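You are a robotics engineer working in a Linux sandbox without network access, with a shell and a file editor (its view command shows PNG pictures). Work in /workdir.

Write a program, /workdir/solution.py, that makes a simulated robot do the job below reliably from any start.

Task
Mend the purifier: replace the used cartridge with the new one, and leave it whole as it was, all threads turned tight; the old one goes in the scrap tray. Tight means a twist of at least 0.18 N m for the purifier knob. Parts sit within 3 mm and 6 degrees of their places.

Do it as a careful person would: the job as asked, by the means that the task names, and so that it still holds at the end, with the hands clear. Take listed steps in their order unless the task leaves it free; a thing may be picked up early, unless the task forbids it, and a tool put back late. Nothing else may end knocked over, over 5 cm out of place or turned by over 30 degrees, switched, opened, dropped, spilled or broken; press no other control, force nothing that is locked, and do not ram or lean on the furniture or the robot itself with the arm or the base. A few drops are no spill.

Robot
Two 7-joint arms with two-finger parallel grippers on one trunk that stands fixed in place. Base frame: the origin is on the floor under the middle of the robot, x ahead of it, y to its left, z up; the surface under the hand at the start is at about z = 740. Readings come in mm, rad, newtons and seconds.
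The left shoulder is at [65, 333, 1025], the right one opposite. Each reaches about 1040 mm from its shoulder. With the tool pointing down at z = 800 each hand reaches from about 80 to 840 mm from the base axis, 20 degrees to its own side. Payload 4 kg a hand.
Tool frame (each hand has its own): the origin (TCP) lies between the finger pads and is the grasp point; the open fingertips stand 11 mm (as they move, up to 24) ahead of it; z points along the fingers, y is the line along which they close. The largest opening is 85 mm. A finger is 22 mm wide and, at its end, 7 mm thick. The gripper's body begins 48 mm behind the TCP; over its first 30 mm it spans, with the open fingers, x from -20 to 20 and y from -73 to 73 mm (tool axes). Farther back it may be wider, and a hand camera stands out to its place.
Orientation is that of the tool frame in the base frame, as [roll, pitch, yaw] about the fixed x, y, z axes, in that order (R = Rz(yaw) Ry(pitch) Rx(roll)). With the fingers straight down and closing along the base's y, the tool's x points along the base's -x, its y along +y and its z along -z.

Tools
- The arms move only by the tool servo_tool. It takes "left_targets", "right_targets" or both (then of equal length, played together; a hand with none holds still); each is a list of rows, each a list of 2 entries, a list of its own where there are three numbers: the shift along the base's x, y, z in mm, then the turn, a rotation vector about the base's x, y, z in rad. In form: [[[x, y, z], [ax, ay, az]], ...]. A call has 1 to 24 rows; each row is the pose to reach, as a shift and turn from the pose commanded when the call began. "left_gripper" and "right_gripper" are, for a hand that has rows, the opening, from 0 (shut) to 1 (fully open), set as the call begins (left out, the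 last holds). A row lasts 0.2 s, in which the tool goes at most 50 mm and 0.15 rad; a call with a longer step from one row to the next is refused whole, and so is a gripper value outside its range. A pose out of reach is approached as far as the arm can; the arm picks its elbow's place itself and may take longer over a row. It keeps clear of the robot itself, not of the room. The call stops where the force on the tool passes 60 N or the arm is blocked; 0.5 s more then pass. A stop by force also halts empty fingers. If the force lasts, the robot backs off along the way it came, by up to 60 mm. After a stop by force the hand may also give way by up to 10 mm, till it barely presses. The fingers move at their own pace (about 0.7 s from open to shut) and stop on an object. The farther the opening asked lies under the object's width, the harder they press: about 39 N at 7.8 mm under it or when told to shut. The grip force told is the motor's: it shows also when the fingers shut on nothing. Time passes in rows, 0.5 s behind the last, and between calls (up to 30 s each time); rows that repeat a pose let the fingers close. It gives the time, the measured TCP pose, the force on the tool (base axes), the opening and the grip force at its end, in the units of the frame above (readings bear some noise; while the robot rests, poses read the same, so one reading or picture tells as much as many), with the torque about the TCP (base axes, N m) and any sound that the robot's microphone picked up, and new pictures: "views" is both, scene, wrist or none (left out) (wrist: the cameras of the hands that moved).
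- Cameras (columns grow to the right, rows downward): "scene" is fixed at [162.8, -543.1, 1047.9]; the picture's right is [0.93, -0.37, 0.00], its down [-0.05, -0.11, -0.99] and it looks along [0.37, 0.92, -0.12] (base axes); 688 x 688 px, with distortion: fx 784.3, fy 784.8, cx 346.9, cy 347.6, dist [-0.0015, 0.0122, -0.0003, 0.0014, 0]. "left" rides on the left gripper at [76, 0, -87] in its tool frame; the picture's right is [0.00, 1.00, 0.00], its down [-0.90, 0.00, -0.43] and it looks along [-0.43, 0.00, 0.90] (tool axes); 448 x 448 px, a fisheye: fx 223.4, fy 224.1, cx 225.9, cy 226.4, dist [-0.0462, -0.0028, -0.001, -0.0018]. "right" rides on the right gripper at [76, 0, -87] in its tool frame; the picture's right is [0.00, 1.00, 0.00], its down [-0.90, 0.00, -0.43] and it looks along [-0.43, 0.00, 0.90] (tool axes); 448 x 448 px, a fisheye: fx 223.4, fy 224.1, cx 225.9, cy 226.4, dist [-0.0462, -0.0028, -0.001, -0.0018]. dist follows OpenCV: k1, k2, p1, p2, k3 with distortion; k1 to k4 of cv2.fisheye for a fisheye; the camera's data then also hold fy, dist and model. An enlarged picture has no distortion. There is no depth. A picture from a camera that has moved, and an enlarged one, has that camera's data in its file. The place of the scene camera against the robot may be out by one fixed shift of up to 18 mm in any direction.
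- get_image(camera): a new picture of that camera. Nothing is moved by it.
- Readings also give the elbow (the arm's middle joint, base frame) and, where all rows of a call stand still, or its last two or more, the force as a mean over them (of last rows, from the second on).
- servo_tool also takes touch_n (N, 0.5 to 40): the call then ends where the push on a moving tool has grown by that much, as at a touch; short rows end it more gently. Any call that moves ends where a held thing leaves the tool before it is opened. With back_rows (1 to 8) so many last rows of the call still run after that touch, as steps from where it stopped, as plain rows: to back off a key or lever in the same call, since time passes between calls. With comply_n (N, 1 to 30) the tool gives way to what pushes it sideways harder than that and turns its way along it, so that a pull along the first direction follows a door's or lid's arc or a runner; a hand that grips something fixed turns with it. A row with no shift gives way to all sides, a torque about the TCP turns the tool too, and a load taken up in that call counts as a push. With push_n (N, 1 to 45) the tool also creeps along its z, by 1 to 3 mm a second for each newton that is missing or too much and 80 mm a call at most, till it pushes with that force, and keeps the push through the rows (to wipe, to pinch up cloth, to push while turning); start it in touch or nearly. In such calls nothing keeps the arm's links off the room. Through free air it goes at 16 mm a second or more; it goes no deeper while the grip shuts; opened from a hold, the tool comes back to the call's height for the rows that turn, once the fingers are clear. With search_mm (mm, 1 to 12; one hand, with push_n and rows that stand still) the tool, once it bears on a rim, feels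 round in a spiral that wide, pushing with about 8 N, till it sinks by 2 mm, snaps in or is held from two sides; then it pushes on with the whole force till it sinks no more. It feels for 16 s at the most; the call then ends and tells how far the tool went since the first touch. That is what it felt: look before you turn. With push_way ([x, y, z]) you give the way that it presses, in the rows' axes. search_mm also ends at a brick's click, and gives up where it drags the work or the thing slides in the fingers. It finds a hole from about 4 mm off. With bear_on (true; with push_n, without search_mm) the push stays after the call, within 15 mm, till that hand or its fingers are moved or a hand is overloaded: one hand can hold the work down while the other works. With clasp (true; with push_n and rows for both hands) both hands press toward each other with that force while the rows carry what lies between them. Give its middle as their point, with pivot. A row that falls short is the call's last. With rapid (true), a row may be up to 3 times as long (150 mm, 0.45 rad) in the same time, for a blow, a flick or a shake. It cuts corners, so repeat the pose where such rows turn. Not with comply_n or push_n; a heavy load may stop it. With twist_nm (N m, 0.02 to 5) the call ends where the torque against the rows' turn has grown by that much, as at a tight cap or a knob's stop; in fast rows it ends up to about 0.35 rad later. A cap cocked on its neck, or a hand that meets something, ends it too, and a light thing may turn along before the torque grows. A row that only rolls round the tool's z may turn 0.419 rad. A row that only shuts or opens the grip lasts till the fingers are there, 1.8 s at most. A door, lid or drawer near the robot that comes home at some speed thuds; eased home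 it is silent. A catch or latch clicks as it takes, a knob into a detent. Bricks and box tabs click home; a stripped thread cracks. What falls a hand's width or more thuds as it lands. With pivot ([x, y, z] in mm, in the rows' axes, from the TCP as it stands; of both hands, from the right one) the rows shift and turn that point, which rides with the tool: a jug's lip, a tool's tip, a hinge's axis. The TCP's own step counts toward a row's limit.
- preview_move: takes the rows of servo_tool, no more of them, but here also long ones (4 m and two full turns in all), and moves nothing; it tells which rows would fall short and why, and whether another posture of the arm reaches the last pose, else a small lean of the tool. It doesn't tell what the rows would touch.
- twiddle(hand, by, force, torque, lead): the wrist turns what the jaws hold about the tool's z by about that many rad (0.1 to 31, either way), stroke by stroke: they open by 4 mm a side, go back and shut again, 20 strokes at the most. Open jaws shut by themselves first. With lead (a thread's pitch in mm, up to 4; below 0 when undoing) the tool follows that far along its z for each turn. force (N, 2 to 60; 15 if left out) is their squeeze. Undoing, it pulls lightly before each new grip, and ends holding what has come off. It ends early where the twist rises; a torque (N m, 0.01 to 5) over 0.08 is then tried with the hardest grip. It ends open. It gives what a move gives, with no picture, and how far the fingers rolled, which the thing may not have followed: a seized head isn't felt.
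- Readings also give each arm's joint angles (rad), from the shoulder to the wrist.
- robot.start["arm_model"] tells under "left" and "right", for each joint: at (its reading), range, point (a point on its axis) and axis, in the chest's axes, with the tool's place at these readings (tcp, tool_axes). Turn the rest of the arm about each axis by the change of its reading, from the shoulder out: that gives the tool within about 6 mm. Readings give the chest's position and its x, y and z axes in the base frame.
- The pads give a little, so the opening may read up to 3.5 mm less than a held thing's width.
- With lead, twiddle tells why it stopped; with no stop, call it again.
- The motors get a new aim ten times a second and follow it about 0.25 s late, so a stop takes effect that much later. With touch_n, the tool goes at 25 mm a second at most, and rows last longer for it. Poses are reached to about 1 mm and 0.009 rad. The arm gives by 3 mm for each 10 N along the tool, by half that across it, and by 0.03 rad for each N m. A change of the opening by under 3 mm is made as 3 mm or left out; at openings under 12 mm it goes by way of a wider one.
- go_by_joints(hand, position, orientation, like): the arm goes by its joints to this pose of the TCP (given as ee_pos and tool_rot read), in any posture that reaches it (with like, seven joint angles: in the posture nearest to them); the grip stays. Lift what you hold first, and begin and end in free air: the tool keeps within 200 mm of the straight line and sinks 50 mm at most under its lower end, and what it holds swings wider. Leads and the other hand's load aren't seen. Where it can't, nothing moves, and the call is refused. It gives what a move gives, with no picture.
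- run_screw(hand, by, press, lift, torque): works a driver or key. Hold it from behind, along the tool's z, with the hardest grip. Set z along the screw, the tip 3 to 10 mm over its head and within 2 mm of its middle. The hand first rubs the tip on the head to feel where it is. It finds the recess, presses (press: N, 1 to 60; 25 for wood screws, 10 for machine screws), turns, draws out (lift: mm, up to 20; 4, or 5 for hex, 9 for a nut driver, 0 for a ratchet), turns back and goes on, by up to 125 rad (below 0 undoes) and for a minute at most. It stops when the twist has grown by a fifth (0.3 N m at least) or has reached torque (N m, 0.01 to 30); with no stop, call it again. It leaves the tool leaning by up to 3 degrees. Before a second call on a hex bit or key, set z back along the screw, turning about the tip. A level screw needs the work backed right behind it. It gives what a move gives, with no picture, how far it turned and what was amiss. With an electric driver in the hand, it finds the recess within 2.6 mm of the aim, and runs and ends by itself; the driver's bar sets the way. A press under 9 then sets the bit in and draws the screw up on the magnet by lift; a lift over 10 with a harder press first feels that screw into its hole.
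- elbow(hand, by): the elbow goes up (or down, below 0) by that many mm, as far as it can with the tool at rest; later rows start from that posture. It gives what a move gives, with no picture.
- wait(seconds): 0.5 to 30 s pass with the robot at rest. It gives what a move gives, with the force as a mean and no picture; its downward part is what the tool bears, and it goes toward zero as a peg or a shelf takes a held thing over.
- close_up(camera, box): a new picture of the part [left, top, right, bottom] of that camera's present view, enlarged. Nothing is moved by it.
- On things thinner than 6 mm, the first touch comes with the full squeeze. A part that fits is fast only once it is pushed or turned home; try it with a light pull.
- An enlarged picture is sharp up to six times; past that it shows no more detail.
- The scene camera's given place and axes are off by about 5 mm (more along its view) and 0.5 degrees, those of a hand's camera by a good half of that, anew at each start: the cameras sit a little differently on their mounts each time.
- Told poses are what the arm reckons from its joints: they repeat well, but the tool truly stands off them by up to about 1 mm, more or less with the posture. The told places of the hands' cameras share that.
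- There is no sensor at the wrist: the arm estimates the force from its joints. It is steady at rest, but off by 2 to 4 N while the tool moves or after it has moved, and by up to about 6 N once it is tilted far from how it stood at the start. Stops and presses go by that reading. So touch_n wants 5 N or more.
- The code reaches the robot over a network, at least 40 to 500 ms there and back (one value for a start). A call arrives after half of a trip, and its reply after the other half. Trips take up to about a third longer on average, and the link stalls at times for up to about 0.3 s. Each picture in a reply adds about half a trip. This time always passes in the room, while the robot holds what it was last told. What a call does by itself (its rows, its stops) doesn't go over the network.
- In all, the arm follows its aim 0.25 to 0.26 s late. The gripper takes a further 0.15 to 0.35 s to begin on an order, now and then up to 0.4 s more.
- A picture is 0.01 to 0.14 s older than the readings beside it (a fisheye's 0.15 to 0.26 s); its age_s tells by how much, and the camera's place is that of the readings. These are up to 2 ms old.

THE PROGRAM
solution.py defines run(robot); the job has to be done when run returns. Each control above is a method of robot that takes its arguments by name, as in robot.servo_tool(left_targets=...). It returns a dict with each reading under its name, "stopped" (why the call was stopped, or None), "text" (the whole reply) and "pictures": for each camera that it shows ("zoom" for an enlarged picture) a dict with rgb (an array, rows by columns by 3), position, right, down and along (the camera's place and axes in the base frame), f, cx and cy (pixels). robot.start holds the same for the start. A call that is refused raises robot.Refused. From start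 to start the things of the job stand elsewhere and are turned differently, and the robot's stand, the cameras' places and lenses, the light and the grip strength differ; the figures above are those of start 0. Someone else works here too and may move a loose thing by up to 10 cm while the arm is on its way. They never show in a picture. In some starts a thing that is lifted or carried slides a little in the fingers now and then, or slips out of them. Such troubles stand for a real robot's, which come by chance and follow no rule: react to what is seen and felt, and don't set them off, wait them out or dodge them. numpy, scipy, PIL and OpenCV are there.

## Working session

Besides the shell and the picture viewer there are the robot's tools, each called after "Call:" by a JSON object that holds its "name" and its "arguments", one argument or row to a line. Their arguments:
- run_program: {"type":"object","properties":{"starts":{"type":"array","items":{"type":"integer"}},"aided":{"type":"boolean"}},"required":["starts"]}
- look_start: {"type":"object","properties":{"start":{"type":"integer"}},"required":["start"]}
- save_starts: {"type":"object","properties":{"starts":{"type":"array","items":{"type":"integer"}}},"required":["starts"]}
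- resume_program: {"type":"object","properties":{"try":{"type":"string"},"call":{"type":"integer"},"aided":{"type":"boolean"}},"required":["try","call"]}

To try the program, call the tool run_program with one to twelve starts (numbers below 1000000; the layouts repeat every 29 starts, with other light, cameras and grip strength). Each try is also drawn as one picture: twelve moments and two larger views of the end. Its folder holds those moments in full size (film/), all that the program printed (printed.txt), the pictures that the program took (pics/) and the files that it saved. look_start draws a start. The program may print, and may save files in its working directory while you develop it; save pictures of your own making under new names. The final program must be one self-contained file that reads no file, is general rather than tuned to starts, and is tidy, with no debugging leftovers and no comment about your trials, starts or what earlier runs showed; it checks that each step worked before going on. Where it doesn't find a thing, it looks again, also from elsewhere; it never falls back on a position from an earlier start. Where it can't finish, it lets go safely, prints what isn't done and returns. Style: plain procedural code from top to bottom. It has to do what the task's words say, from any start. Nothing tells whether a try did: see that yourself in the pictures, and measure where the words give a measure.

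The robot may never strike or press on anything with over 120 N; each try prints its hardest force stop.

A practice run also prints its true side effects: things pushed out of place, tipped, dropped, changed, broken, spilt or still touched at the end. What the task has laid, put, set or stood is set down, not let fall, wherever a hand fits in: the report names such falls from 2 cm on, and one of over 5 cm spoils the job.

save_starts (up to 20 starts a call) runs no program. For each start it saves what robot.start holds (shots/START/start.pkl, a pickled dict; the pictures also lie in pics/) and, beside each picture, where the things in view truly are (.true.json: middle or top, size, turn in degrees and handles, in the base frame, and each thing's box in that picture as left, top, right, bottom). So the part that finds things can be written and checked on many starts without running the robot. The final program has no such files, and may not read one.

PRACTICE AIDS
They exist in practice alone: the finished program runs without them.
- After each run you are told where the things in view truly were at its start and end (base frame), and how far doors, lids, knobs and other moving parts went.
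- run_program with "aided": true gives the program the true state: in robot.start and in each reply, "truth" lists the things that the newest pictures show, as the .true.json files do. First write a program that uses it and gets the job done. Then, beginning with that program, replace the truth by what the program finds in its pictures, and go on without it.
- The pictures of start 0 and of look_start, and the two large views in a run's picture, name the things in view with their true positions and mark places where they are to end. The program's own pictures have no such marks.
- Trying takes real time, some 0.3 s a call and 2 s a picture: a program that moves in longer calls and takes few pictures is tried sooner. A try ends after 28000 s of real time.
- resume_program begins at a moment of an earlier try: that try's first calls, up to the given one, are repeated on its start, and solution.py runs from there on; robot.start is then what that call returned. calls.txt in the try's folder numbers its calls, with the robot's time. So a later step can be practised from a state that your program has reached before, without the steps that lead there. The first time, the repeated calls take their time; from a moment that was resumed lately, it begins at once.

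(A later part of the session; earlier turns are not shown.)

Call:
{"name": "run_program", "arguments": {
  "starts": [33,34,37,38,39,41,42,44],
  "aided": true
}}

```text
start 33: the program ran to its end; ended at 958 s after 400 calls; force stops 0; side effects: none; picture: runs/018_start33/film.png
truly, at the start (base frame, mm): purifier foot middle [695.0, 92.0, 808.0], turned -95.0 degrees; new cartridge middle [696.0, 339.0, 780.0], turned -86.0 degrees; purifier housing middle [680.0, 102.0, 813.0], turned -95.0 degrees; purifier knob middle [680.0, 102.0, 876.0], turned -95.0 degrees; scrap tray top [545.0, 388.0, 744.0], turned -12.0 degrees; scrap tray middle [545.0, 388.0, 755.0], turned -12.0 degrees; water pump middle [497.0, -195.0, 766.0], turned -90.0 degrees; water basin middle [547.0, -65.0, 760.0], turned -90.0 degrees; battery cover middle [592.0, -195.0, 755.0], turned -90.0 degrees; battery middle [657.0, -160.0, 765.0], turned -90.0 degrees; battery middle [657.0, -230.0, 765.0], turned -90.0 degrees
truly, at the end (base frame, mm): purifier foot middle [695.0, 91.0, 808.0], turned -98.0 degrees; purifier housing middle [681.0, 101.0, 813.0], turned -98.0 degrees; purifier knob middle [680.0, 101.0, 876.0], turned -82.0 degrees; used cartridge middle [546.0, 389.0, 784.0], turned -68.0 degrees; scrap tray top [545.0, 388.0, 744.0], turned -12.0 degrees; noodle strainer middle [719.0, -65.0, 761.0], turned -90.0 degrees; water basin middle [547.0, -65.0, 760.0], turned -90.0 degrees; leaflet middle [918.0, 278.0, 873.0], turned -89.0 degrees; battery middle [657.0, -160.0, 765.0], turned -90.0 degrees; dipping cup middle [732.0, -168.0, 762.0], turned -90.0 degrees; battery cover middle [592.0, -195.0, 755.0], turned -90.0 degrees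; scrap tray middle [545.0, 388.0, 755.0], turned -12.0 degrees; battery middle [657.0, -230.0, 765.0], turned -90.0 degrees; pump spout middle [728.0, -236.0, 753.0], turned 80.0 degrees; water pump middle [497.0, -195.0, 766.0], turned -90.0 degrees
Setback: the new cartridge doesn't show between the fingers
Setback: the hand didn't get to its pose (out of reach)
Setback: the hand didn't get to its pose (out of reach)
Setback: the hand didn't get to its pose (out of reach)
Setback: the hand didn't get to its pose (out of reach)
Setback: the hand didn't get to its pose (out of reach)
Setback: the hand didn't get to its pose (out of reach)
Stopped, as the hand didn't get to its pose (out of reach). Not done: knob to the foot, used cartridge to the scrap tray

start 34: the program ran to its end; ended at 476 s after 213 calls; force stops 0; side effects: none; picture: runs/018_start34/film.png
truly, at the start (base frame, mm): purifier foot middle [507.0, 62.0, 808.0], turned -115.0 degrees; new cartridge middle [627.0, 209.0, 780.0], turned -83.0 degrees; purifier housing middle [496.0, 76.0, 813.0], turned -115.0 degrees; purifier knob middle [496.0, 76.0, 876.0], turned -115.0 degrees; scrap tray top [457.0, 274.0, 744.0], turned -51.0 degrees; water basin middle [547.0, -115.0, 760.0], turned -90.0 degrees; scrap tray middle [457.0, 274.0, 755.0], turned -51.0 degrees; water pump middle [497.0, -245.0, 766.0], turned -90.0 degrees; battery cover middle [592.0, -245.0, 755.0], turned -90.0 degrees; battery middle [657.0, -210.0, 765.0], turned -90.0 degrees; leaflet middle [803.0, 255.0, 873.0], turned -89.0 degrees; noodle strainer middle [719.0, -115.0, 761.0], turned -90.0 degrees; battery middle [657.0, -280.0, 765.0], turned -90.0 degrees; dipping cup middle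 [732.0, -218.0, 762.0], turned -90.0 degrees
truly, at the end (base frame, mm): purifier foot middle [507.0, 62.0, 808.0], turned -115.0 degrees; new cartridge middle [496.0, 76.0, 802.0], turned -104.0 degrees; seal ring middle [651.0, 134.0, 748.0], turned -120.0 degrees; purifier housing middle [569.0, 395.0, 791.0], turned -77.0 degrees; purifier knob middle [619.0, 311.0, 752.0], turned 123.0 degrees; used cartridge middle [458.0, 274.0, 784.0], turned -86.0 degrees; scrap tray top [457.0, 274.0, 744.0], turned -51.0 degrees; leaflet middle [803.0, 255.0, 873.0], turned -89.0 degrees; scrap tray middle [457.0, 274.0, 755.0], turned -51.0 degrees; noodle strainer middle [719.0, -115.0, 761.0], turned -90.0 degrees; water basin middle [547.0, -115.0, 760.0], turned -90.0 degrees; battery middle [657.0, -210.0, 765.0], turned -90.0 degrees; water pump middle [497.0, -245.0, 766.0], turned -90.0 degrees; dipping cup middle [732.0, -218.0, 762.0], turned -90.0 degrees; battery cover middle [592.0, -245.0, 755.0], turned -90.0 degrees; battery middle [657.0, -280.0, 765.0], turned -90.0 degrees
Setback: the hand didn't get to its pose (out of reach)
Setback: the hand didn't get to its pose (out of reach)
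Setback: the hand didn't get to its pose (out of reach)
Setback: the hand didn't get to its pose (out of reach)
Setback: the fingers met something over the seal ring
Setback: the fingers met something over the seal ring
Stopped, as the fingers met something over the seal ring. Not done: seal ring to the foot, housing to the foot, knob to the foot, used cartridge to the scrap tray

start 37: the program ran to its end; ended at 957 s after 383 calls; force stops 0; side effects: none; picture: runs/018_start37/film.png
truly, at the start (base frame, mm): purifier foot middle [626.0, 101.0, 808.0], turned -123.0 degrees; new cartridge middle [699.0, 240.0, 780.0], turned -119.0 degrees; purifier housing middle [618.0, 116.0, 813.0], turned -123.0 degrees; purifier knob middle [618.0, 116.0, 876.0], turned -123.0 degrees; scrap tray top [573.0, 346.0, 744.0], turned 143.0 degrees; water basin middle [597.0, -115.0, 760.0], turned -90.0 degrees; water pump middle [547.0, -245.0, 766.0], turned -90.0 degrees; scrap tray middle [573.0, 346.0, 755.0], turned 143.0 degrees; battery cover middle [642.0, -245.0, 755.0], turned -90.0 degrees
truly, at the end (base frame, mm): purifier foot middle [624.0, 101.0, 808.0], turned -131.0 degrees; purifier housing middle [617.0, 117.0, 813.0], turned -153.0 degrees; purifier knob middle [618.0, 117.0, 876.0], turned -111.0 degrees; used cartridge middle [572.0, 346.0, 784.0], turned -102.0 degrees; scrap tray top [573.0, 346.0, 744.0], turned 143.0 degrees; water basin middle [597.0, -115.0, 760.0], turned -90.0 degrees; scrap tray middle [573.0, 346.0, 755.0], turned 143.0 degrees; noodle strainer middle [769.0, -115.0, 761.0], turned -90.0 degrees; battery middle [707.0, -210.0, 765.0], turned -90.0 degrees; leaflet middle [969.0, 244.0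, 873.0], turned -88.0 degrees; battery cover middle [642.0, -245.0, 755.0], turned -90.0 degrees; water pump middle [547.0, -245.0, 766.0], turned -90.0 degrees; dipping cup middle [782.0, -218.0, 762.0], turned -90.0 degrees; battery middle [707.0, -280.0, 765.0], turned -90.0 degrees
Setback: the hand didn't get to its pose (out of reach)
Setback: the hand didn't get to its pose (out of reach)
Setback: the hand didn't get to its pose (out of reach)
Setback: the hand didn't get to its pose (out of reach)
Setback: the hand didn't get to its pose (out of reach)
Setback: the hand didn't get to its pose (out of reach)
Stopped, as the hand didn't get to its pose (out of reach). Not done: knob to the foot, used cartridge to the scrap tray

start 38: the program ran to its end; ended at 502 s after 228 calls; force stops 0; side effects: none; picture: runs/018_start38/film.png
truly, at the start (base frame, mm): purifier foot middle [470.0, 113.0, 808.0], turned -108.0 degrees; new cartridge middle [617.0, 217.0, 780.0], turned -111.0 degrees; purifier housing middle [458.0, 125.0, 813.0], turned -108.0 degrees; purifier knob middle [458.0, 125.0, 876.0], turned -108.0 degrees; scrap tray top [430.0, 354.0, 744.0], turned -64.0 degrees; water basin middle [447.0, -65.0, 760.0], turned -90.0 degrees; battery middle [557.0, -160.0, 765.0], turned -90.0 degrees; battery cover middle [492.0, -195.0, 755.0], turned -90.0 degrees; water pump middle [397.0, -195.0, 766.0], turned -90.0 degrees; noodle strainer middle [619.0, -65.0, 761.0], turned -90.0 degrees; battery middle [557.0, -230.0, 765.0], turned -90.0 degrees; scrap tray middle [430.0, 354.0, 755.0], turned -64.0 degrees; dipping cup middle [632.0, -168.0, 762.0], turned -90.0 degrees; pump spout middle [628.0, -237.0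, 753.0], turned 80.0 degrees
truly, at the end (base frame, mm): purifier foot middle [470.0, 113.0, 808.0], turned -108.0 degrees; new cartridge middle [594.0, 171.0, 762.0], turned -22.0 degrees; seal ring middle [589.0, 416.0, 748.0], turned -42.0 degrees; purifier housing middle [597.0, 52.0, 791.0], turned -114.0 degrees; purifier knob middle [595.0, 319.0, 752.0], turned 41.0 degrees; used cartridge middle [432.0, 355.0, 784.0], turned -72.0 degrees; scrap tray top [430.0, 354.0, 744.0], turned -64.0 degrees; scrap tray middle [430.0, 354.0, 755.0], turned -64.0 degrees; water basin middle [447.0, -65.0, 760.0], turned -90.0 degrees; noodle strainer middle [619.0, -65.0, 761.0], turned -90.0 degrees; water pump middle [397.0, -195.0, 766.0], turned -90.0 degrees; leaflet middle [761.0, 215.0, 873.0], turned -91.0 degrees; battery cover middle [492.0, -195.0, 755.0], turned -90.0 degrees; battery middle [557.0, -160.0, 765.0], turned -90.0 degrees; battery middle [557.0, -230.0, 765.0], turned -90.0 degrees; dipping cup middle [632.0, -168.0, 762.0], turned -90.0 degrees
Setback: the new cartridge slipped out of the fingers
Setback: the new cartridge shows neither on the rod nor on the table
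Setback: the new cartridge shows neither on the rod nor on the table
Setback: the new cartridge shows neither on the rod nor on the table
Setback: the new cartridge shows neither on the rod nor on the table
Setback: the new cartridge shows neither on the rod nor on the table
Stopped, as the new cartridge shows neither on the rod nor on the table. Not done: new cartridge to the foot, seal ring to the foot, housing to the foot, knob to the foot, used cartridge to the scrap tray

start 39: the program ran to its end; ended at 659 s after 291 calls; force stops 0; side effects: none; picture: runs/018_start39/film.png
truly, at the start (base frame, mm): purifier foot middle [602.0, 101.0, 808.0], turned -123.0 degrees; new cartridge middle [730.0, 190.0, 780.0], turned -108.0 degrees; purifier housing middle [593.0, 116.0, 813.0], turned -123.0 degrees; purifier knob middle [593.0, 116.0, 876.0], turned -123.0 degrees; scrap tray top [591.0, 372.0, 744.0], turned -82.0 degrees; water basin middle [547.0, -115.0, 760.0], turned -90.0 degrees; water pump middle [497.0, -245.0, 766.0], turned -90.0 degrees; scrap tray middle [591.0, 372.0, 755.0], turned -82.0 degrees; battery cover middle [592.0, -245.0, 755.0], turned -90.0 degrees; battery middle [657.0, -210.0, 765.0], turned -90.0 degrees
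truly, at the end (base frame, mm): purifier foot middle [602.0, 101.0, 808.0], turned -123.0 degrees; new cartridge middle [594.0, 116.0, 802.0], turned -49.0 degrees; seal ring middle [594.0, 116.0, 850.0], turned -88.0 degrees; purifier housing middle [485.0, 115.0, 769.0], turned 3.0 degrees; purifier knob middle [440.0, 113.0, 752.0], turned -61.0 degrees; used cartridge middle [593.0, 374.0, 784.0], turned -97.0 degrees; scrap tray top [592.0, 372.0, 744.0], turned -82.0 degrees; water basin middle [547.0, -115.0, 760.0], turned -90.0 degrees; water pump middle [497.0, -245.0, 766.0], turned -90.0 degrees; battery cover middle [592.0, -245.0, 755.0], turned -90.0 degrees; battery middle [657.0, -210.0, 765.0], turned -90.0 degrees; noodle strainer middle [719.0, -115.0, 761.0], turned -90.0 degrees; battery middle [657.0, -280.0, 765.0], turned -90.0 degrees; dipping cup middle [732.0, -218.0, 762.0], turned -90.0 degrees
Setback: the seal ring doesn't show between the fingers
Setback: the housing slipped out of the fingers
Setback: the housing doesn't show where it was
Setback: the housing doesn't show where it was
Setback: the housing doesn't show where it was
Setback: the housing doesn't show where it was
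Setback: the housing doesn't show where it was
Stopped, as the housing doesn't show where it was. Not done: housing to the foot, knob to the foot, used cartridge to the scrap tray

start 41: the program ran to its end; ended at 398 s after 154 calls; force stops 0; side effects: none; picture: runs/018_start41/film.png
truly, at the start (base frame, mm): purifier foot middle [578.0, 82.0, 808.0], turned -108.0 degrees; new cartridge middle [715.0, 279.0, 780.0], turned -98.0 degrees; purifier housing middle [566.0, 94.0, 813.0], turned -108.0 degrees; purifier knob middle [566.0, 94.0, 876.0], turned -108.0 degrees; scrap tray top [574.0, 281.0, 744.0], turned 141.0 degrees; scrap tray middle [574.0, 281.0, 755.0], turned 141.0 degrees; water basin middle [597.0, -115.0, 760.0], turned -90.0 degrees; water pump middle [547.0, -245.0, 766.0], turned -90.0 degrees
truly, at the end (base frame, mm): purifier foot middle [578.0, 82.0, 808.0], turned -108.0 degrees; new cartridge middle [715.0, 279.0, 780.0], turned -98.0 degrees; seal ring middle [566.0, 94.0, 850.0], turned -108.0 degrees; purifier housing middle [565.0, 93.0, 820.0], turned -103.0 degrees; purifier knob middle [711.0, 382.0, 752.0], turned 36.0 degrees; scrap tray top [574.0, 281.0, 744.0], turned 141.0 degrees; scrap tray middle [574.0, 281.0, 755.0], turned 141.0 degrees; water basin middle [597.0, -115.0, 760.0], turned -90.0 degrees; water pump middle [547.0, -245.0, 766.0], turned -90.0 degrees; noodle strainer middle [769.0, -115.0, 761.0], turned -90.0 degrees; battery cover middle [642.0, -245.0, 755.0], turned -90.0 degrees; battery middle [707.0, -210.0, 765.0], turned -90.0 degrees
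Setback: the housing slipped out of the fingers
Setback: the housing doesn't show where it was
Setback: the housing doesn't show where it was
Setback: the housing doesn't show where it was
Setback: the housing doesn't show where it was
Setback: the housing doesn't show where it was
Stopped, as the housing doesn't show where it was. Not done: housing to the table, seal ring to the table, used cartridge to the scrap tray, new cartridge to the foot, seal ring to the foot, housing to the foot, knob to the foot

start 42: the program ran to its end; ended at 1054 s after 382 calls; force stops 0; side effects: none; picture: runs/018_start42/film.png
truly, at the start (base frame, mm): purifier foot middle [503.0, 92.0, 808.0], turned -139.0 degrees; new cartridge middle [687.0, 273.0, 780.0], turned -105.0 degrees; purifier housing middle [499.0, 109.0, 813.0], turned -139.0 degrees; purifier knob middle [499.0, 109.0, 876.0], turned -139.0 degrees; scrap tray top [522.0, 348.0, 744.0], turned 129.0 degrees; water basin middle [497.0, -115.0, 760.0], turned -90.0 degrees; scrap tray middle [522.0, 348.0, 755.0], turned 129.0 degrees; water pump middle [447.0, -245.0, 766.0], turned -90.0 degrees; battery cover middle [542.0, -245.0, 755.0], turned -90.0 degrees; battery middle [607.0, -210.0, 765.0], turned -90.0 degrees; noodle strainer middle [669.0, -115.0, 761.0], turned -90.0 degrees; battery middle [607.0, -280.0, 765.0], turned -90.0 degrees; dipping cup middle [682.0, -218.0, 762.0], turned -90.0 degrees; pump spout middle [678.0, -286.0, 753.0], turned 80.0 degrees
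truly, at the end (base frame, mm): purifier foot middle [513.0, 96.0, 808.0], turned -98.0 degrees; purifier housing middle [499.0, 106.0, 813.0], turned -110.0 degrees; purifier knob middle [499.0, 106.0, 876.0], turned -65.0 degrees; used cartridge middle [522.0, 350.0, 784.0], turned -110.0 degrees; scrap tray top [522.0, 348.0, 744.0], turned 129.0 degrees; water basin middle [497.0, -115.0, 760.0], turned -90.0 degrees; scrap tray middle [522.0, 348.0, 755.0], turned 129.0 degrees; noodle strainer middle [669.0, -115.0, 761.0], turned -90.0 degrees; battery middle [607.0, -210.0, 765.0], turned -90.0 degrees; leaflet middle [841.0, 233.0, 873.0], turned -93.0 degrees; water pump middle [447.0, -245.0, 766.0], turned -90.0 degrees; battery cover middle [542.0, -245.0, 755.0], turned -90.0 degrees; dipping cup middle [682.0, -218.0, 762.0], turned -90.0 degrees; battery middle [607.0, -280.0, 765.0], turned -90.0 degrees
Setback: the hand didn't get to its pose (out of reach)
Setback: the hand didn't get to its pose (out of reach)
Setback: the hand didn't get to its pose (out of reach)
Setback: the hand didn't get to its pose (out of reach)
Setback: the hand didn't get to its pose (out of reach)
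Setback: the hand didn't get to its pose (out of reach)
Stopped, as the hand didn't get to its pose (out of reach). Not done: knob to the foot, used cartridge to the scrap tray

start 44: the program ran to its end; ended at 995 s after 357 calls; force stops 0; side effects: none; picture: runs/018_start44/film.png
truly, at the start (base frame, mm): purifier foot middle [432.0, 84.0, 808.0], turned -127.0 degrees; new cartridge middle [613.0, 226.0, 780.0], turned -88.0 degrees; purifier housing middle [425.0, 100.0, 813.0], turned -127.0 degrees; purifier knob middle [424.0, 100.0, 876.0], turned -127.0 degrees; scrap tray top [454.0, 340.0, 744.0], turned -77.0 degrees; scrap tray middle [454.0, 340.0, 755.0], turned -77.0 degrees; water basin middle [497.0, -115.0, 760.0], turned -90.0 degrees; leaflet middle [800.0, 243.0, 873.0], turned -94.0 degrees; water pump middle [447.0, -245.0, 766.0], turned -90.0 degrees
truly, at the end (base frame, mm): purifier foot middle [409.0, 96.0, 808.0], turned 131.0 degrees; purifier housing middle [425.0, 101.0, 813.0], turned 108.0 degrees; purifier knob middle [426.0, 101.0, 876.0], turned 3.0 degrees; used cartridge middle [454.0, 341.0, 784.0], turned -93.0 degrees; scrap tray top [455.0, 340.0, 744.0], turned -77.0 degrees; scrap tray middle [455.0, 340.0, 755.0], turned -77.0 degrees; leaflet middle [800.0, 243.0, 873.0], turned -94.0 degrees; water pump middle [447.0, -245.0, 766.0], turned -90.0 degrees; battery cover middle [542.0, -245.0, 755.0], turned -90.0 degrees; water basin middle [497.0, -115.0, 760.0], turned -90.0 degrees; battery middle [607.0, -280.0, 765.0], turned -90.0 degrees; battery middle [607.0, -210.0, 765.0], turned -90.0 degrees
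Setback: the hand didn't get to its pose (out of reach)
Setback: the hand didn't get to its pose (out of reach)
Setback: the hand didn't get to its pose (out of reach)
Setback: the hand didn't get to its pose (out of reach)
Done: the new cartridge is in, the knob is tight and the used cartridge stands in the tray.
```

```bash
cd /workdir; cat > dev/lg.sh <<'E'
#!/bin/bash
# lg.sh run pattern before after [count]
grep -v "  match\|  fit" runs/$1/log.txt | sed 's/ el \[[^]]*\]//; s/array//g; s/the force on the tool changed by as much as was asked/TOUCH/; s/  */ /g; s/0\.\([0-9][0-9]\)[0-9]\{6,\}/.\1/g; s/12\.566370614359172/4pi/' | grep -m${5:-1} -B$3 -A$4 "$2" | cut -c1-${6:-260}
E
chmod +x dev/lg.sh; sed -i 's/^_wrap(.bring.*/&\n_wrap("go", lambda *a, **k: None)/' dev/hooks.py; dev/lg.sh 018_start33 "twidd 0 {'by': 4pi" 3 14; echo; dev/lg.sh 018_start44 "twidd 0 {'by': 4pi" 1 22
```

```text
239 518.9 servo 3 {'touch_n': 7.0} [679.2, 102.1, 901.6] [3.14, -0.005, -0.365] F [0.7, -2.6, 0.5] Tz 0.04 w 36.7 38.8 j7 -0.019 
240 521.0 servo 10 {'touch_n': 7.0} [679.6, 101.7, 897.9] [3.14, -0.005, -0.367] F [1.3, -1.2, 0.6] Tz -0.07 w 36.7 38.8 j7 -0.019 ['stopped in row 8 (left hand): TOUCH']
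241 522.7 servo 8 {'touch_n': 7.0} [679.6, 101.8, 897.9] [3.14, -0.009, -0.356] F [0.7, -1.6, 1.5] Tz -0.09 w 36.7 38.2 j7 -0.028 ['stopped in row 6 (left hand): TOUCH']
242 583.1 twidd 0 {'by': 4pi, 'force': 20, 'torque': 0.3, 'lead': 1.25} [680.1, 101.2, 895.4] [-3.128, -0.01, -0.354] F [-0.7, -2.6, -1.8] Tz 0.01 w 54.4 0.0 j7 -0.009 ['fingers rolled: 12.566', 'strokes: 6']
243 584.0 servo 2 [679.4, 101.7, 893.7] [-3.135, 0.0, -0.354] F [-0.5, -2.7, -0.5] Tz 0.0 w 54.4 0.1 j7 -0.005 
244 647.6 twidd 0 {'by': 4pi, 'force': 20, 'torque': 0.3, 'lead': 1.25} [679.8, 101.3, 891.8] [-3.138, -0.004, -0.363] F [0.8, 0.0, -1.8] Tz -0.03 w 54.4 0.1 j7 0.007 ['fingers rolled: 12.566', 'strokes: 6']
245 648.6 servo 2 [679.5, 101.8, 891.2] [-3.138, -0.004, -0.363] F [0.1, -0.4, -1.8] Tz -0.01 w 54.4 0.1 j7 0.007 
246 709.4 twidd 0 {'by': 4pi, 'force': 20, 'torque': 0.3, 'lead': 1.25} [679.6, 101.4, 888.9] [-3.133, 0.012, -0.367] F [0.2, -1.6, 1.0] Tz 0.05 w 54.4 0.1 j7 0.01 ['fingers rolled: 12.566', 'strokes: 6']
247 710.3 servo 2 [679.6, 101.6, 890.3] [3.14, 0.005, -0.367] F [0.6, -1.2, 0.2] Tz 0.01 w 54.4 0.1 j7 0.016 
248 722.7 twidd 0 {'by': 4pi, 'force': 20, 'torque': 0.3, 'lead': 1.25} [679.6, 101.6, 889.9] [3.142, 0.007, -0.583] F [1.1, -0.4, 0.7] Tz 0.0 w 54.4 0.0 j7 0.216 ['fingers rolled: 0.192', 'strokes: 2', 'stopped: the twist at the wrist rose to the torque asked
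249 724.1 servo 4 {'left_gripper': .70} [679.4, 101.2, 889.8] [3.14, -0.003, -0.366] F [0.9, -1.3, 1.7] Tz -0.06 w 60.5 0.1 j7 0.016 
250 724.1 HOLD knob [ 0.37 -0.22 1.73] 0.001
251 726.4 servo 1 {'left_gripper': 0.0} [679.6, 101.6, 890.2] [3.138, -0.003, -0.366] F [0.3, -0.9, 4.9] Tz 0.07 w 36.4 38.5 j7 0.016 
252 731.4 servo 22 {'push_n': 9.625} [680.3, 101.2, 889.7] [3.138, -0.004, -0.658] F [0.7, -0.8, 9.0] Tz 0.52 w 36.7 38.9 j7 0.286 
253 733.1 servo 1 {'left_gripper': .70} [680.2, 101.2, 889.6] [3.138, -0.004, -0.658] F [1.4, -0.1, 0.7] Tz -0.05 w 60.9 0.0 j7 0.286 
254 734.3 servo 3 [679.7, 101.5, 918.3] [3.138, -0.004, -0.675] F [0.6, -1.4, 0.3] Tz -0.08 w 60.9 0.1 j7 0.305 
254 734.3 tighten_knob raised Setback the hand didn't get to its pose (out of reach)
254 734.3 bring raised Setback the hand didn't get to its pose (out of reach)

222 547.8 servo 8 {'touch_n': 7.0} [424.1, 99.3, 897.2] [-3.138, -0.012, -0.571] F [1.4, 1.7, 0.4] Tz 0.21 w 36.4 43.4 j7 -0.073 ['stopped in row 4 (left hand): TOUCH']
223 599.8 twidd 0 {'by': 4pi, 'force': 20, 'torque': 0.3, 'lead': 1.25} [424.7, 99.0, 895.3] [-3.135, 0.012, 2.564] F [2.6, 2.7, -0.1] Tz 0.15 w 54.0 0.0 j7 2.503 ['fingers rolled: 12.566', 'strokes: 5']
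224 601.1 servo 2 [424.8, 99.2, 894.3] [-3.136, -0.002, 2.564] F [2.1, 2.1, -0.5] Tz 0.16 w 54.0 0.1 j7 2.505 
225 661.5 twidd 0 {'by': 4pi, 'force': 20, 'torque': 0.3, 'lead': 1.25} [424.7, 98.8, 892.3] [3.136, -0.001, 2.567] F [1.8, 2.9, 0.7] Tz 0.09 w 53.6 0.1 j7 2.515 ['fingers rolled: 12.566', 'strokes: 5']
226 662.8 servo 2 [424.7, 99.0, 891.3] [-3.138, -0.004, 2.567] F [1.8, 2.9, 0.6] Tz 0.14 w 53.6 0.0 j7 2.522 
227 724.7 twidd 0 {'by': 4pi, 'force': 20, 'torque': 0.3, 'lead': 1.25} [424.9, 98.7, 889.1] [-3.141, 0.0, 2.576] F [2.2, 1.7, -1.9] Tz 0.02 w 53.6 0.0 j7 2.503 ['fingers rolled: 12.566', 'strokes: 5']
228 725.9 servo 2 [424.9, 98.7, 889.2] [-3.141, 0.0, 2.576] F [2.2, 1.7, -2.2] Tz 0.02 w 53.6 0.0 j7 2.503 
229 738.9 twidd 0 {'by': 4pi, 'force': 20, 'torque': 0.3, 'lead': 1.25} [424.9, 98.9, 890.1] [3.14, 0.002, 2.388] F [2.9, 3.1, 0.2] Tz 0.04 w 53.6 0.1 j7 2.66 ['fingers rolled: 0.035', 'strokes: 2', 'stopped: the twist at the wrist rose to the torque asked for
230 744.5 servo 24 {'left_gripper': .70} [424.9, 98.8, 889.7] [-3.141, -0.005, -1.437] F [1.7, 1.5, -1.2] Tz -0.02 w 59.8 0.0 j7 0.632 
231 747.1 servo 9 {'left_gripper': .70} [424.8, 99.1, 889.6] [3.14, 0.002, -0.576] F [2.7, 2.4, -1.0] Tz 0.07 w 59.8 0.1 j7 -0.098 
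232 747.1 HOLD knob [ 0.48 -0.71 1.4 ] -0.004
233 749.9 servo 1 {'left_gripper': 0.0} [424.8, 99.1, 889.6] [3.14, 0.003, -0.578] F [2.6, 2.4, 0.2] Tz -0.03 w 36.7 43.7 j7 -0.096 
234 755.1 servo 22 {'push_n': 10.925} [425.7, 98.3, 888.9] [3.14, 0.0, -0.873] F [1.1, 2.8, 12.1] Tz 0.57 w 35.6 39.8 j7 0.152 
235 757.4 servo 1 {'left_gripper': .70} [425.8, 98.2, 888.8] [3.14, 0.0, -0.878] F [3.4, 3.0, 0.1] Tz 0.16 w 59.8 0.0 j7 0.155 
236 758.9 servo 3 [425.0, 99.5, 919.4] [3.14, 0.002, -0.894] F [1.4, 2.7, -1.0] Tz 0.09 w 59.8 0.1 j7 0.187 
236 758.9 tighten_knob raised Setback the hand didn't get to its pose (out of reach)
236 758.9 bring raised Setback the hand didn't get to its pose (out of reach)
237 760.2 servo 1 {'left_gripper': 1.0} [424.9, 99.3, 919.4] [3.14, 0.002, -0.894] F [1.2, 2.6, -1.0] Tz 0.09 w 85.3 0.1 j7 0.187 
238 761.5 servo 2 [424.7, 99.8, 924.9] [3.14, 0.002, -0.894] F [0.9, 3.0, -0.9] Tz 0.06 w 85.3 0.0 j7 0.19 
239 764.5 servo 10 [415.2, 250.1, 1060.2] [-3.136, 0.002, 0.007] F [3.1, 0.4, -1.1] Tz -0.04 w 85.3 0.0 j7 -0.241 
241 766.8 servo 5 [574.9, 250.0, 1059.4] [3.136, 0.0, -0.004] F [2.0, 1.4, -0.1] Tz 0.21 w 85.3 0.0 j7 -0.161 
243 769.2 servo 6 [575.1, 79.0, 1059.9] [-3.138, 0.003, -0.003] F [2.5, 3.0, -0.3] Tz 0.02 w 85.3 0.1 j7 -0.468 
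245 771.7 servo 6 [414.6, 80.3, 1060.4] [-3.142, -0.003, 0.003] F [2.4, 2.8, -0.2] Tz 0.05 w 85.3 0.2 j7 -0.644 
246 771.7 SURVEY {'foot': ([429.45, 103.59, 762. ]), 'scrap tray': ([456.9 , 336.69, 770. ]), 'used cartridge': ([457.45, 337.52, 824. ])} front 300.0 wall 487.0 spout 322 true {'foot': (([432., 84., 875.]), 0, -129.0), 'scrap tray': (([455., 340., 770.]), 0, 
```

```bash
cd /workdir && for s in 44 42 37 33; do grep "twidd\|push_n\|SURVEY\|TIGHT" runs/018_start$s/log.txt | tail -n 15 | sed "s/ el \[[^]]*\]//; s/array//g; s/  */ /g; s/{'by.*lead': 1.25}//; s/SURVEY.*true {/SURVEY /; s/'scrap tray.*//; s/\[[-0-9. ,]*\] \[[-0-9., ]*\] F//; s/'stopped: the twist.*/TW/" | cut -c1-130 | grep -v "by"; echo; done
```

```text
229 738.9 twidd 0   [2.9, 3.1, 0.2] Tz 0.04 w 53.6 0.1 j7 2.66 ['fingers rolled: 0.035', 'strokes: 2', TW
234 755.1 servo 22 {'push_n': 10.925}  [1.1, 2.8, 12.1] Tz 0.57 w 35.6 39.8 j7 0.152 
246 771.7 SURVEY 'foot': (([432., 84., 875.]), 0, -129.0), 
258 797.8 twidd 0   [0.6, 2.3, -0.9] Tz 0.15 w 54.7 0.1 j7 -0.077 ['fingers rolled: 0.0', 'strokes: 2', TW
262 807.1 servo 22 {'push_n': 10.9}  [1.0, 1.2, 10.9] Tz 0.68 w 35.6 43.7 j7 0.169 
274 824.2 SURVEY 'foot': (([431., 83., 875.]), 0, -131.0), 
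286 850.5 twidd 0   [2.8, 2.2, -0.8] Tz 0.11 w 54.0 0.1 j7 -0.063 ['fingers rolled: 0.017', 'strokes: 2', TW
290 859.7 servo 22 {'push_n': 10.7}  [0.5, 0.7, 9.3] Tz 0.62 w 36.7 43.1 j7 0.182 
302 875.8 SURVEY 'foot': (([430., 83., 875.]), 0, -136.0), 
314 902.2 twidd 0   [1.9, 1.5, -0.2] Tz 0.2 w 53.6 0.1 j7 -0.049 ['fingers rolled: 0.017', 'strokes: 2', TW
318 911.6 servo 22 {'push_n': 11.025}  [2.7, 2.2, 11.8] Tz 0.74 w 36.7 43.9 j7 0.188 
330 928.5 SURVEY 'foot': (([431., 83., 875.]), 0, -138.0), 
342 969.6 twidd 0   [2.0, 1.6, 0.2] Tz 0.05 w 53.6 0.0 j7 0.81 ['fingers rolled: 1.815', 'strokes: 4', TW
346 980.7 servo 22 {'push_n': 10.825}  [-1.6, 2.3, 9.9] Tz 0.77 w 36.4 43.3 j7 0.195 
349 984.5 TIGHT rel -128.0 (([426., 101., 888.]), 0, 3.0) (([409., 96., 875.]), 0, 131.0)

248 762.8 SURVEY 'foot': (([503., 92., 875.]), 0, -139.0), 
260 812.5 twidd 0   [-0.1, -1.1, -0.1] Tz -0.06 w 54.9 0.1 j7 0.253 ['fingers rolled: 3.508', 'strokes: 5', TW
264 821.7 servo 22 {'push_n': 9.2}  [-2.9, -2.8, 8.3] Tz 0.13 w 36.0 37.4 j7 0.215 
276 836.4 SURVEY 'foot': (([481., 109., 875.]), 0, 110.0), 
290 885.3 twidd 0   [-0.8, 0.3, -0.1] Tz -0.06 w 54.9 0.1 j7 0.459 ['fingers rolled: 4.747', 'strokes: 4', TW
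294 894.6 servo 22 {'push_n': 9.225}  [-1.3, -4.3, 8.2] Tz 0.44 w 36.9 36.6 j7 0.206 
306 909.0 SURVEY 'foot': (([514., 109., 875.]), 0, -52.0), 
318 933.5 twidd 0   [-1.5, -0.7, -1.7] Tz -0.16 w 54.0 0.1 j7 -0.038 ['fingers rolled: 0.017', 'strokes: 2', TW
322 941.6 servo 22 {'push_n': 9.25}  [-3.6, -3.1, 7.3] Tz 0.47 w 36.9 36.6 j7 0.197 
334 956.1 SURVEY 'foot': (([514., 110., 875.]), 0, -50.0), 
346 980.0 twidd 0   [-1.5, -0.2, -1.1] Tz 0.01 w 54.0 0.0 j7 -0.051 ['fingers rolled: 0.0', 'strokes: 2', TW
350 988.8 servo 22 {'push_n': 9.125}  [-0.6, -0.5, 8.4] Tz 0.31 w 36.9 36.6 j7 0.19 
362 1003.5 SURVEY 'foot': (([516., 110., 875.]), 0, -49.0), 
374 1038.0 twidd 0   [0.0, -0.1, -0.5] Tz -0.11 w 53.7 0.2 j7 0.855 ['fingers rolled: 0.977', 'strokes: 4', TW
378 1048.6 servo 22 {'push_n': 8.95}  [-0.2, 0.0, 8.6] Tz 0.13 w 36.0 35.6 j7 0.176 

247 737.0 SURVEY 'foot': (([626., 101., 875.]), 0, -123.0), 
259 759.5 twidd 0   [-0.8, -0.1, -1.7] Tz 0.08 w 54.0 0.1 j7 0.051 ['fingers rolled: 0.017', 'strokes: 2', TW
263 767.7 servo 22 {'push_n': 8.325}  [-1.7, 1.4, 6.8] Tz 0.74 w 36.3 33.9 j7 0.25 
275 781.4 SURVEY 'foot': (([626., 100., 875.]), 0, -127.0), 
289 806.6 twidd 0   [-0.3, -1.3, -1.9] Tz 0.27 w 54.8 0.1 j7 0.204 ['fingers rolled: 0.017', 'strokes: 2', TW
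293 814.6 servo 22 {'push_n': 8.475}  [0.9, 2.8, 8.2] Tz 0.88 w 35.7 33.8 j7 0.243 
305 828.6 SURVEY 'foot': (([625., 100., 875.]), 0, -132.0), 
317 851.2 twidd 0   [0.3, 0.8, -1.2] Tz 0.28 w 54.8 0.1 j7 0.0 ['fingers rolled: 0.0', 'strokes: 2', TW
321 859.6 servo 22 {'push_n': 8.3}  [-0.9, -1.7, 8.2] Tz 1.1 w 35.9 30.6 j7 0.243 
333 872.7 SURVEY 'foot': (([625., 100., 875.]), 0, -131.0), 
345 895.8 twidd 0   [0.2, 0.7, -0.6] Tz 0.18 w 54.8 0.0 j7 0.159 ['fingers rolled: 0.017', 'strokes: 2', TW
349 904.2 servo 22 {'push_n': 8.325}  [1.3, 0.3, 7.6] Tz 0.94 w 35.9 31.6 j7 0.241 
361 918.0 SURVEY 'foot': (([625., 101., 875.]), 0, -129.0), 
375 942.5 twidd 0   [1.2, -0.2, -0.6] Tz 0.1 w 54.8 0.1 j7 0.201 ['fingers rolled: 0.244', 'strokes: 2', TW
379 951.2 servo 22 {'push_n': 8.45}  [-0.3, -1.6, 9.9] Tz 0.82 w 35.7 33.8 j7 0.241 

264 744.8 SURVEY 'foot': (([695., 92., 875.]), 0, -95.0), 
278 768.4 twidd 0   [0.8, -2.6, -0.4] Tz -0.07 w 53.7 0.2 j7 0.058 ['fingers rolled: 0.035', 'strokes: 2', TW
282 776.4 servo 22 {'push_n': 9.675}  [0.3, 1.5, 9.0] Tz 0.62 w 36.0 38.6 j7 0.269 
294 790.0 SURVEY 'foot': (([695., 92., 875.]), 0, -97.0), 
306 812.3 twidd 0   [1.2, -1.9, 0.9] Tz -0.04 w 54.7 0.1 j7 0.234 ['fingers rolled: 0.017', 'strokes: 2', TW
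310 820.5 servo 22 {'push_n': 9.675}  [1.7, -1.6, 9.3] Tz 0.78 w 35.7 34.7 j7 0.267 
322 833.9 SURVEY 'foot': (([694., 91., 875.]), 0, -98.0), 
334 855.9 twidd 0   [-0.5, -0.3, 1.3] Tz 0.08 w 54.7 0.1 j7 0.035 ['fingers rolled: 0.0', 'strokes: 2', TW
338 863.8 servo 22 {'push_n': 9.65}  [0.8, 0.0, 8.7] Tz 0.78 w 35.7 38.6 j7 0.267 
350 877.1 SURVEY 'foot': (([695., 91., 875.]), 0, -98.0), 
364 900.6 twidd 0   [0.8, -1.9, 1.5] Tz -0.02 w 54.7 0.0 j7 0.019 ['fingers rolled: 0.017', 'strokes: 2', TW
368 909.2 servo 22 {'push_n': 9.75}  [-0.6, -2.0, 8.5] Tz 0.8 w 35.7 39.0 j7 0.264 
380 922.5 SURVEY 'foot': (([695., 91., 875.]), 0, -97.0), 
392 944.7 twidd 0   [0.8, 0.0, -0.7] Tz 0.0 w 54.7 0.2 j7 0.239 ['fingers rolled: 0.017', 'strokes: 2', TW
396 952.6 servo 22 {'push_n': 9.625}  [-0.7, -0.5, 8.6] Tz 0.84 w 35.7 38.3 j7 0.265 
```

```bash
cd /workdir && dev/lg.sh 018_start34 "raised" 8 2 1 220; dev/lg.sh 018_start34 "STANCE seal ring" 0 0 10;  dev/lg.sh 018_start34 "met something" 5 0 1 250
```

```text
150 400.9 servo 3 [430.1, 113.7, 924.9] [3.141, 0.0, -0.539] F [1.9, -1.4, -1.7] Tz -0.32 w 64.5 0.1 j7 -0.051 
152 400.9 LOCATE new cartridge [495.71 74.99 842. ] true (([496., 76., 842.]), 0, -103.0)
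152 400.9 BROUGHT new cartridge foot {'new cartridge': (([496., 76., 842.]), 0, -103.0), 'foot': (([507., 62., 875.]), 0, -115.0)}
152 400.9 STANCE seal ring [652.12 131.89 756. ] [0.57 0.45]
153 404.4 servo 12 [627.3, 115.1, 925.2] [-3.135, -0.449, 0.569] F [0.7, -0.6, 0.1] Tz -0.33 w 64.5 0.1 j7 -1.189 
155 404.4 LOCATE seal ring [651.62 132.71 756. ] true (([651., 134., 756.]), 0, -120.0)
156 405.9 servo 2 {'left_gripper': .70} [650.8, 133.2, 925.0] [3.14, -0.452, 0.572] F [2.1, -0.7, 0.0] Tz -0.21 w 60.3 0.1 j7 -1.138 
157 407.5 servo 5 [656.3, 130.4, 799.3] [3.117, -0.415, 0.583] F [5.2, 2.1, 20.4] Tz -0.15 w 60.3 0.2 j7 -1.187 
157 407.5 bring raised Setback the hand didn't get to its pose (out of reach)
158 409.7 servo 1 {'left_gripper': 1.0} [656.3, 130.5, 799.3] [3.117, -0.414, 0.583] F [2.6, 0.9, 1.3] Tz -0.15 w 85.2 0.1 j7 -1.185 
159 411.9 servo 8 [651.6, 132.3, 911.4] [-3.119, -0.45, 0.562] F [2.0, 1.7, 2.4] Tz -0.31 w 85.2 0.0 j7 -1.14 
 78 308.3 STANCE seal ring [495.47 75.06 858. ] [-0.54 0. ]
--
 87 319.6 STANCE seal ring [651. 133. 756.] [-0.63 -0. ]
--
 98 335.6 STANCE seal ring [651. 133. 756.] [-0.73 0.3 ]
--
152 400.9 STANCE seal ring [652.12 131.89 756. ] [0.57 0.45]
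--
169 421.9 STANCE seal ring [651.56 132.89 756. ] [0.57 0.45]
--
186 441.9 STANCE seal ring [651.09 134.66 756. ] [0.67 0.3 ]
--
205 465.3 STANCE seal ring [651.95 133.97 756. ] [0.57 0.3 ]
191 447.9 servo 5 [651.3, 133.8, 786.2] [-3.142, -0.299, 0.677] F [3.3, 0.5, 1.3] Tz -0.21 w 60.3 0.1 j7 -1.11 
192 449.2 servo 6 {'touch_n': 7.0} [652.6, 133.4, 782.2] [3.14, -0.291, 0.679] F [2.1, 1.8, 0.8] Tz -0.28 w 60.3 0.0 j7 -1.105 ['stopped in row 3 (left hand): TOUCH']
193 450.4 servo 5 {'touch_n': 7.0} [652.5, 134.1, 781.1] [3.142, -0.293, 0.675] F [4.0, 1.4, 2.3] Tz -0.01 w 60.3 0.1 j7 -1.103 ['stopped in row 3 (left hand): TOUCH']
194 451.7 servo 5 {'touch_n': 7.0} [652.9, 134.4, 780.0] [-3.14, -0.297, 0.679] F [3.2, 2.3, 1.1] Tz -0.14 w 60.3 0.0 j7 -1.108 ['stopped in row 3 (left hand): TOUCH']
195 452.9 servo 5 {'touch_n': 7.0} [653.2, 134.3, 779.6] [3.138, -0.298, 0.679] F [3.5, 1.6, 0.6] Tz -0.17 w 60.3 0.0 j7 -1.108 ['stopped in row 3 (left hand): TOUCH']
195 452.9 bring raised Setback the fingers met something over the seal ring
```

```bash
cd /workdir && ls runs/018_start34/film; grep "SURVEY" runs/018_start34/log.txt | sed 's/array//g; s/true.*//' | cut -c1-420 | tail -n 2; grep "^15[67] \|^17[34] \|^19[15] " runs/018_start34/log.txt | cut -c1-200
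```

```text
00_0s.png
01_16s.png
02_27s.png
03_44s.png
04_113s.png
05_257s.png
06_287s.png
07_318s.png
08_355s.png
09_395s.png
10_438s.png
11_476s.png
186  441.9 SURVEY {'foot': ([495.39,  78.49, 762.  ]), 'scrap tray': ([457.44, 274.62, 770.  ]), 'knob': ([618.56, 310.25, 764.  ]), 'housing': ([570.25, 392.82, 842.  ]), 'seal ring': ([651.09, 134.66, 756.  ]), 'used cartridge': ([460.23, 272.3 , 824.  ])} front 351.0 wall 493.0 spout 336 
205  465.3 SURVEY {'foot': ([496.18,  77.02, 762.  ]), 'scrap tray': ([457.92, 273.63, 770.  ]), 'knob': ([620.55, 308.11, 764.  ]), 'housing': ([570.65, 391.18, 842.  ]), 'seal ring': ([651.95, 133.97, 756.  ]), 'used cartridge': ([460.61, 272.68, 824.  ])} front 348.0 wall 490.0 spout 338 
156  405.9     servo 2 {'left_gripper': 0.7058823529411765} [650.8, 133.2, 925.0] [3.14, -0.452, 0.572] F [2.1, -0.7, 0.0] Tz -0.21 w 60.3 0.1 j7 -1.138 el [270.8, 153.1, 1343.1] 
157  407.5     servo 5  [656.3, 130.4, 799.3] [3.117, -0.415, 0.583] F [5.2, 2.1, 20.4] Tz -0.15 w 60.3 0.2 j7 -1.187 el [319.0, 129.0, 1289.0] 
157  407.5 bring raised Setback the hand didn't get to its pose (out of reach)
173  426.6     servo 2 {'left_gripper': 0.7058823529411765} [652.2, 132.9, 925.3] [-3.135, -0.452, 0.573] F [0.2, -0.4, 1.7] Tz -0.18 w 60.3 0.1 j7 -1.124 el [271.0, 148.1, 1340.2] 
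174  428.2     servo 5  [655.7, 131.3, 799.3] [3.114, -0.412, 0.583] F [2.8, 0.7, 19.1] Tz -0.08 w 60.3 0.1 j7 -1.162 el [318.0, 127.1, 1288.9] 
174  428.2 bring raised Setback the hand didn't get to its pose (out of reach)
191  447.9     servo 5  [651.3, 133.8, 786.2] [-3.142, -0.299, 0.677] F [3.3, 0.5, 1.3] Tz -0.21 w 60.3 0.1 j7 -1.11 el [337.1, 134.0, 1273.0] 
195  452.9     servo 5 {'touch_n': 7.0} [653.2, 134.3, 779.6] [3.138, -0.298, 0.679] F [3.5, 1.6, 0.6] Tz -0.17 w 60.3 0.0 j7 -1.108 el [341.0, 134.1, 1269.0] ['stopped in row 3 (left hand): TOUCH']
195  452.9 bring raised Setback the fingers met something over the seal ring
```

View /workdir/runs/018_start34/film.png

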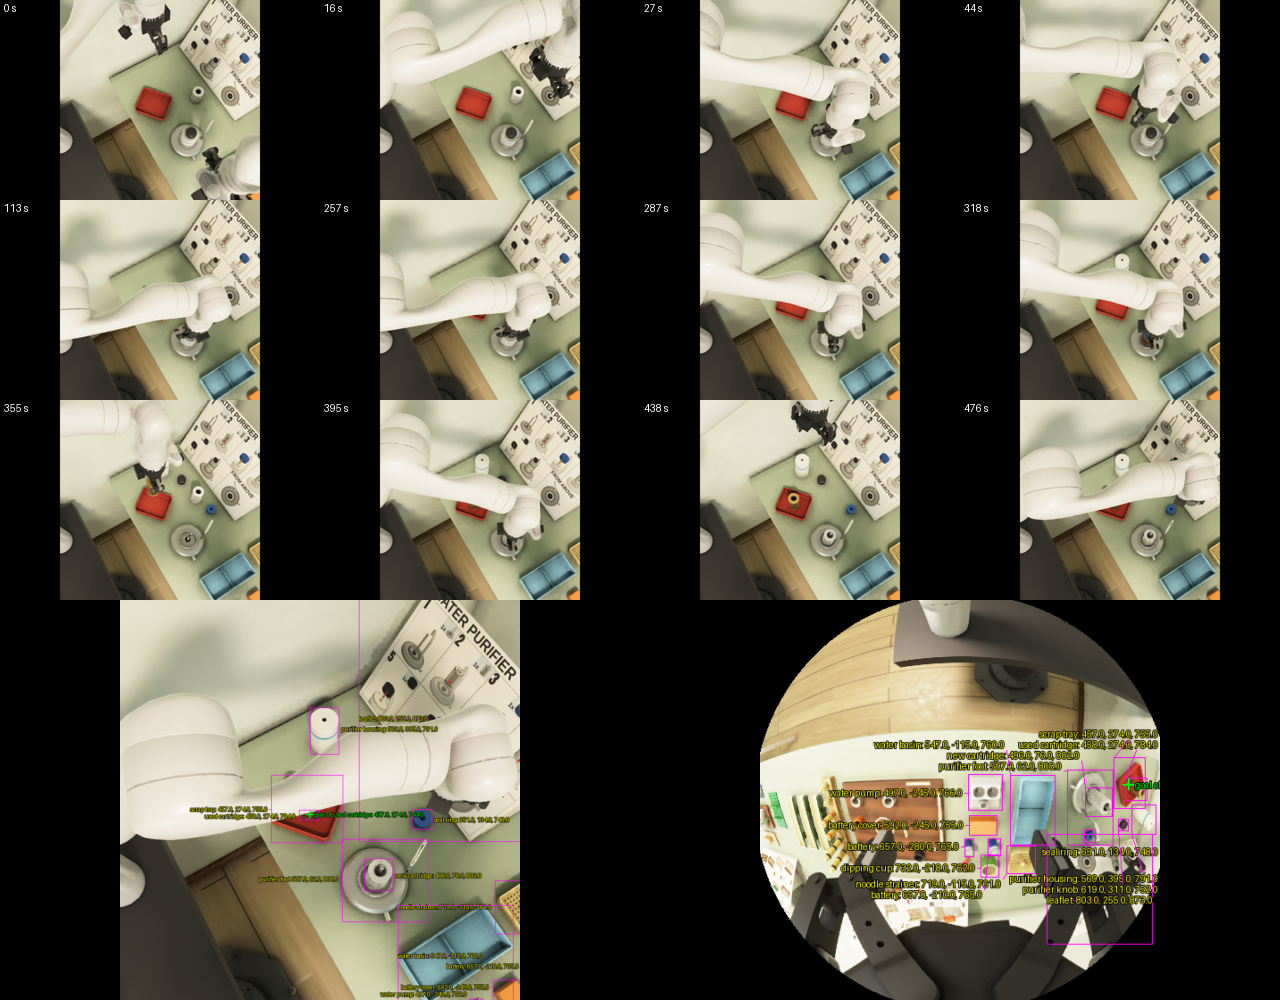

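```bash
cd /workdir && for s in 38 39 41; do dev/lg.sh 018_start$s "slipped" 6 0 1 330 | grep -v STANCE; grep -A14 "slipped" runs/018_start$s/log.txt | grep SURVEY | sed 's/array//g; s/.*true//' | cut -c1-500; echo; done
```

```text
131 405.5 servo 3 {'left_gripper': .77} [616.6, 218.2, 923.9] [3.14, -0.298, 0.096] F [-1.9, 1.6, -1.6] Tz -0.1 w 66.8 0.1 j7 -0.131 
132 406.8 servo 3 [615.7, 217.0, 851.0] [-3.136, -0.302, 0.103] F [-2.1, 1.1, -0.6] Tz -0.07 w 66.8 0.1 j7 -0.115 
133 409.3 servo 9 {'touch_n': 7.0} [617.0, 217.3, 812.7] [3.138, -0.305, 0.105] F [-3.0, 0.8, -0.1] Tz 0.09 w 66.8 0.0 j7 -0.089 
134 409.3 HOLD new cartridge [ 1.33 0.48 -6.89] 0.303
135 411.9 servo 1 {'left_gripper': 0.0} [617.2, 217.5, 813.2] [3.133, -0.3, 0.107] F [-2.9, 1.2, -0.6] Tz -0.03 w 44.0 43.4 j7 -0.084 
136 413.5 servo 9 [617.1, 217.4, 906.8] [-3.133, -0.3, 0.1] F [-0.7, 0.6, -0.4] Tz 0.02 w 14.8 1.3 j7 -0.134 ['stopped in row 5 (left hand): the held thing left the tool']
136 413.5 bring raised Setback the new cartridge slipped out of the fingers

205 542.0 servo 3 {'left_gripper': .94} [508.7, 231.6, 924.9] [-3.135, 0.002, -0.225] F [-2.3, -0.3, -0.2] Tz -0.03 w 80.8 0.0 j7 -0.017 
206 543.4 servo 3 [507.2, 231.9, 872.0] [3.14, 0.004, -0.225] F [-1.9, -0.7, 0.4] Tz -0.23 w 80.8 0.0 j7 -0.012 
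207 546.0 servo 9 {'touch_n': 7.0} [507.1, 231.8, 834.1] [3.138, -0.002, -0.225] F [0.0, -0.7, 1.8] Tz -0.02 w 80.8 0.0 j7 -0.012 
208 546.0 HOLD housing [-0.09 -0.32 -7.24] -0.010
209 548.9 servo 1 {'left_gripper': 0.0} [507.2, 231.9, 834.5] [3.136, -0.002, -0.224] F [0.1, -0.8, 1.8] Tz -0.04 w 56.8 26.5 j7 -0.012 
210 551.6 servo 9 [506.9, 231.8, 990.8] [-3.138, -0.005, -0.225] F [0.4, -1.2, 0.7] Tz -0.1 w 46.4 0.0 j7 -0.01 ['heard: thud', 'stopped in row 9 (left hand): the held thing left the tool']
210 551.6 bring raised Setback the housing slipped out of the fingers
 {'foot': (([602., 101., 875.]), 0, -123.0), 'scrap tray': (([592., 372., 770.]), 0, -82.0), 'knob': (([440., 113., 764.]), 0, -61.0), 'used cartridge': (([593., 374., 824.]), 0, -97.0), 'housing': (([485., 115., 799.]), 90, 3.0)}

 61 308.4 servo 3 {'left_gripper': .94} [565.8, 94.1, 924.1] [3.141, -0.002, -0.447] F [-0.9, -0.5, 0.5] Tz 0.16 w 79.9 0.1 j7 -0.042 
 62 309.4 servo 2 [565.6, 95.4, 894.6] [3.141, -0.002, -0.445] F [0.4, -1.7, 0.6] Tz -0.04 w 79.9 0.0 j7 -0.044 
 63 311.9 servo 9 {'touch_n': 7.0} [565.8, 93.7, 855.6] [3.141, -0.002, -0.447] F [-0.6, -2.5, 0.7] Tz 0.11 w 79.9 0.0 j7 -0.051 
 64 311.9 HOLD housing [-0.46 -0.36 -8.29] -0.008
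 65 314.4 servo 1 {'left_gripper': 0.0} [565.9, 93.8, 856.1] [-3.138, 0.0, -0.447] F [-0.3, -2.3, 0.0] Tz 0.08 w 57.7 22.4 j7 -0.052 
 66 315.9 servo 8 [565.9, 93.3, 938.1] [-3.14, 0.002, -0.445] F [0.9, -3.1, -1.4] Tz -0.02 w 35.5 1.8 j7 -0.044 ['stopped in row 5 (left hand): the held thing left the tool']
 66 315.9 bring raised Setback the housing slipped out of the fingers
 {'foot': (([578.,  82., 875.]), 0, -108.0), 'new cartridge': (([715., 279., 820.]), 0, -98.0), 'scrap tray': (([574., 281., 770.]), 0, 141.0), 'knob': (([711., 382., 764.]), 0, 36.0), 'housing': (([565.,  93., 872.]), 2, -103.0)}
```

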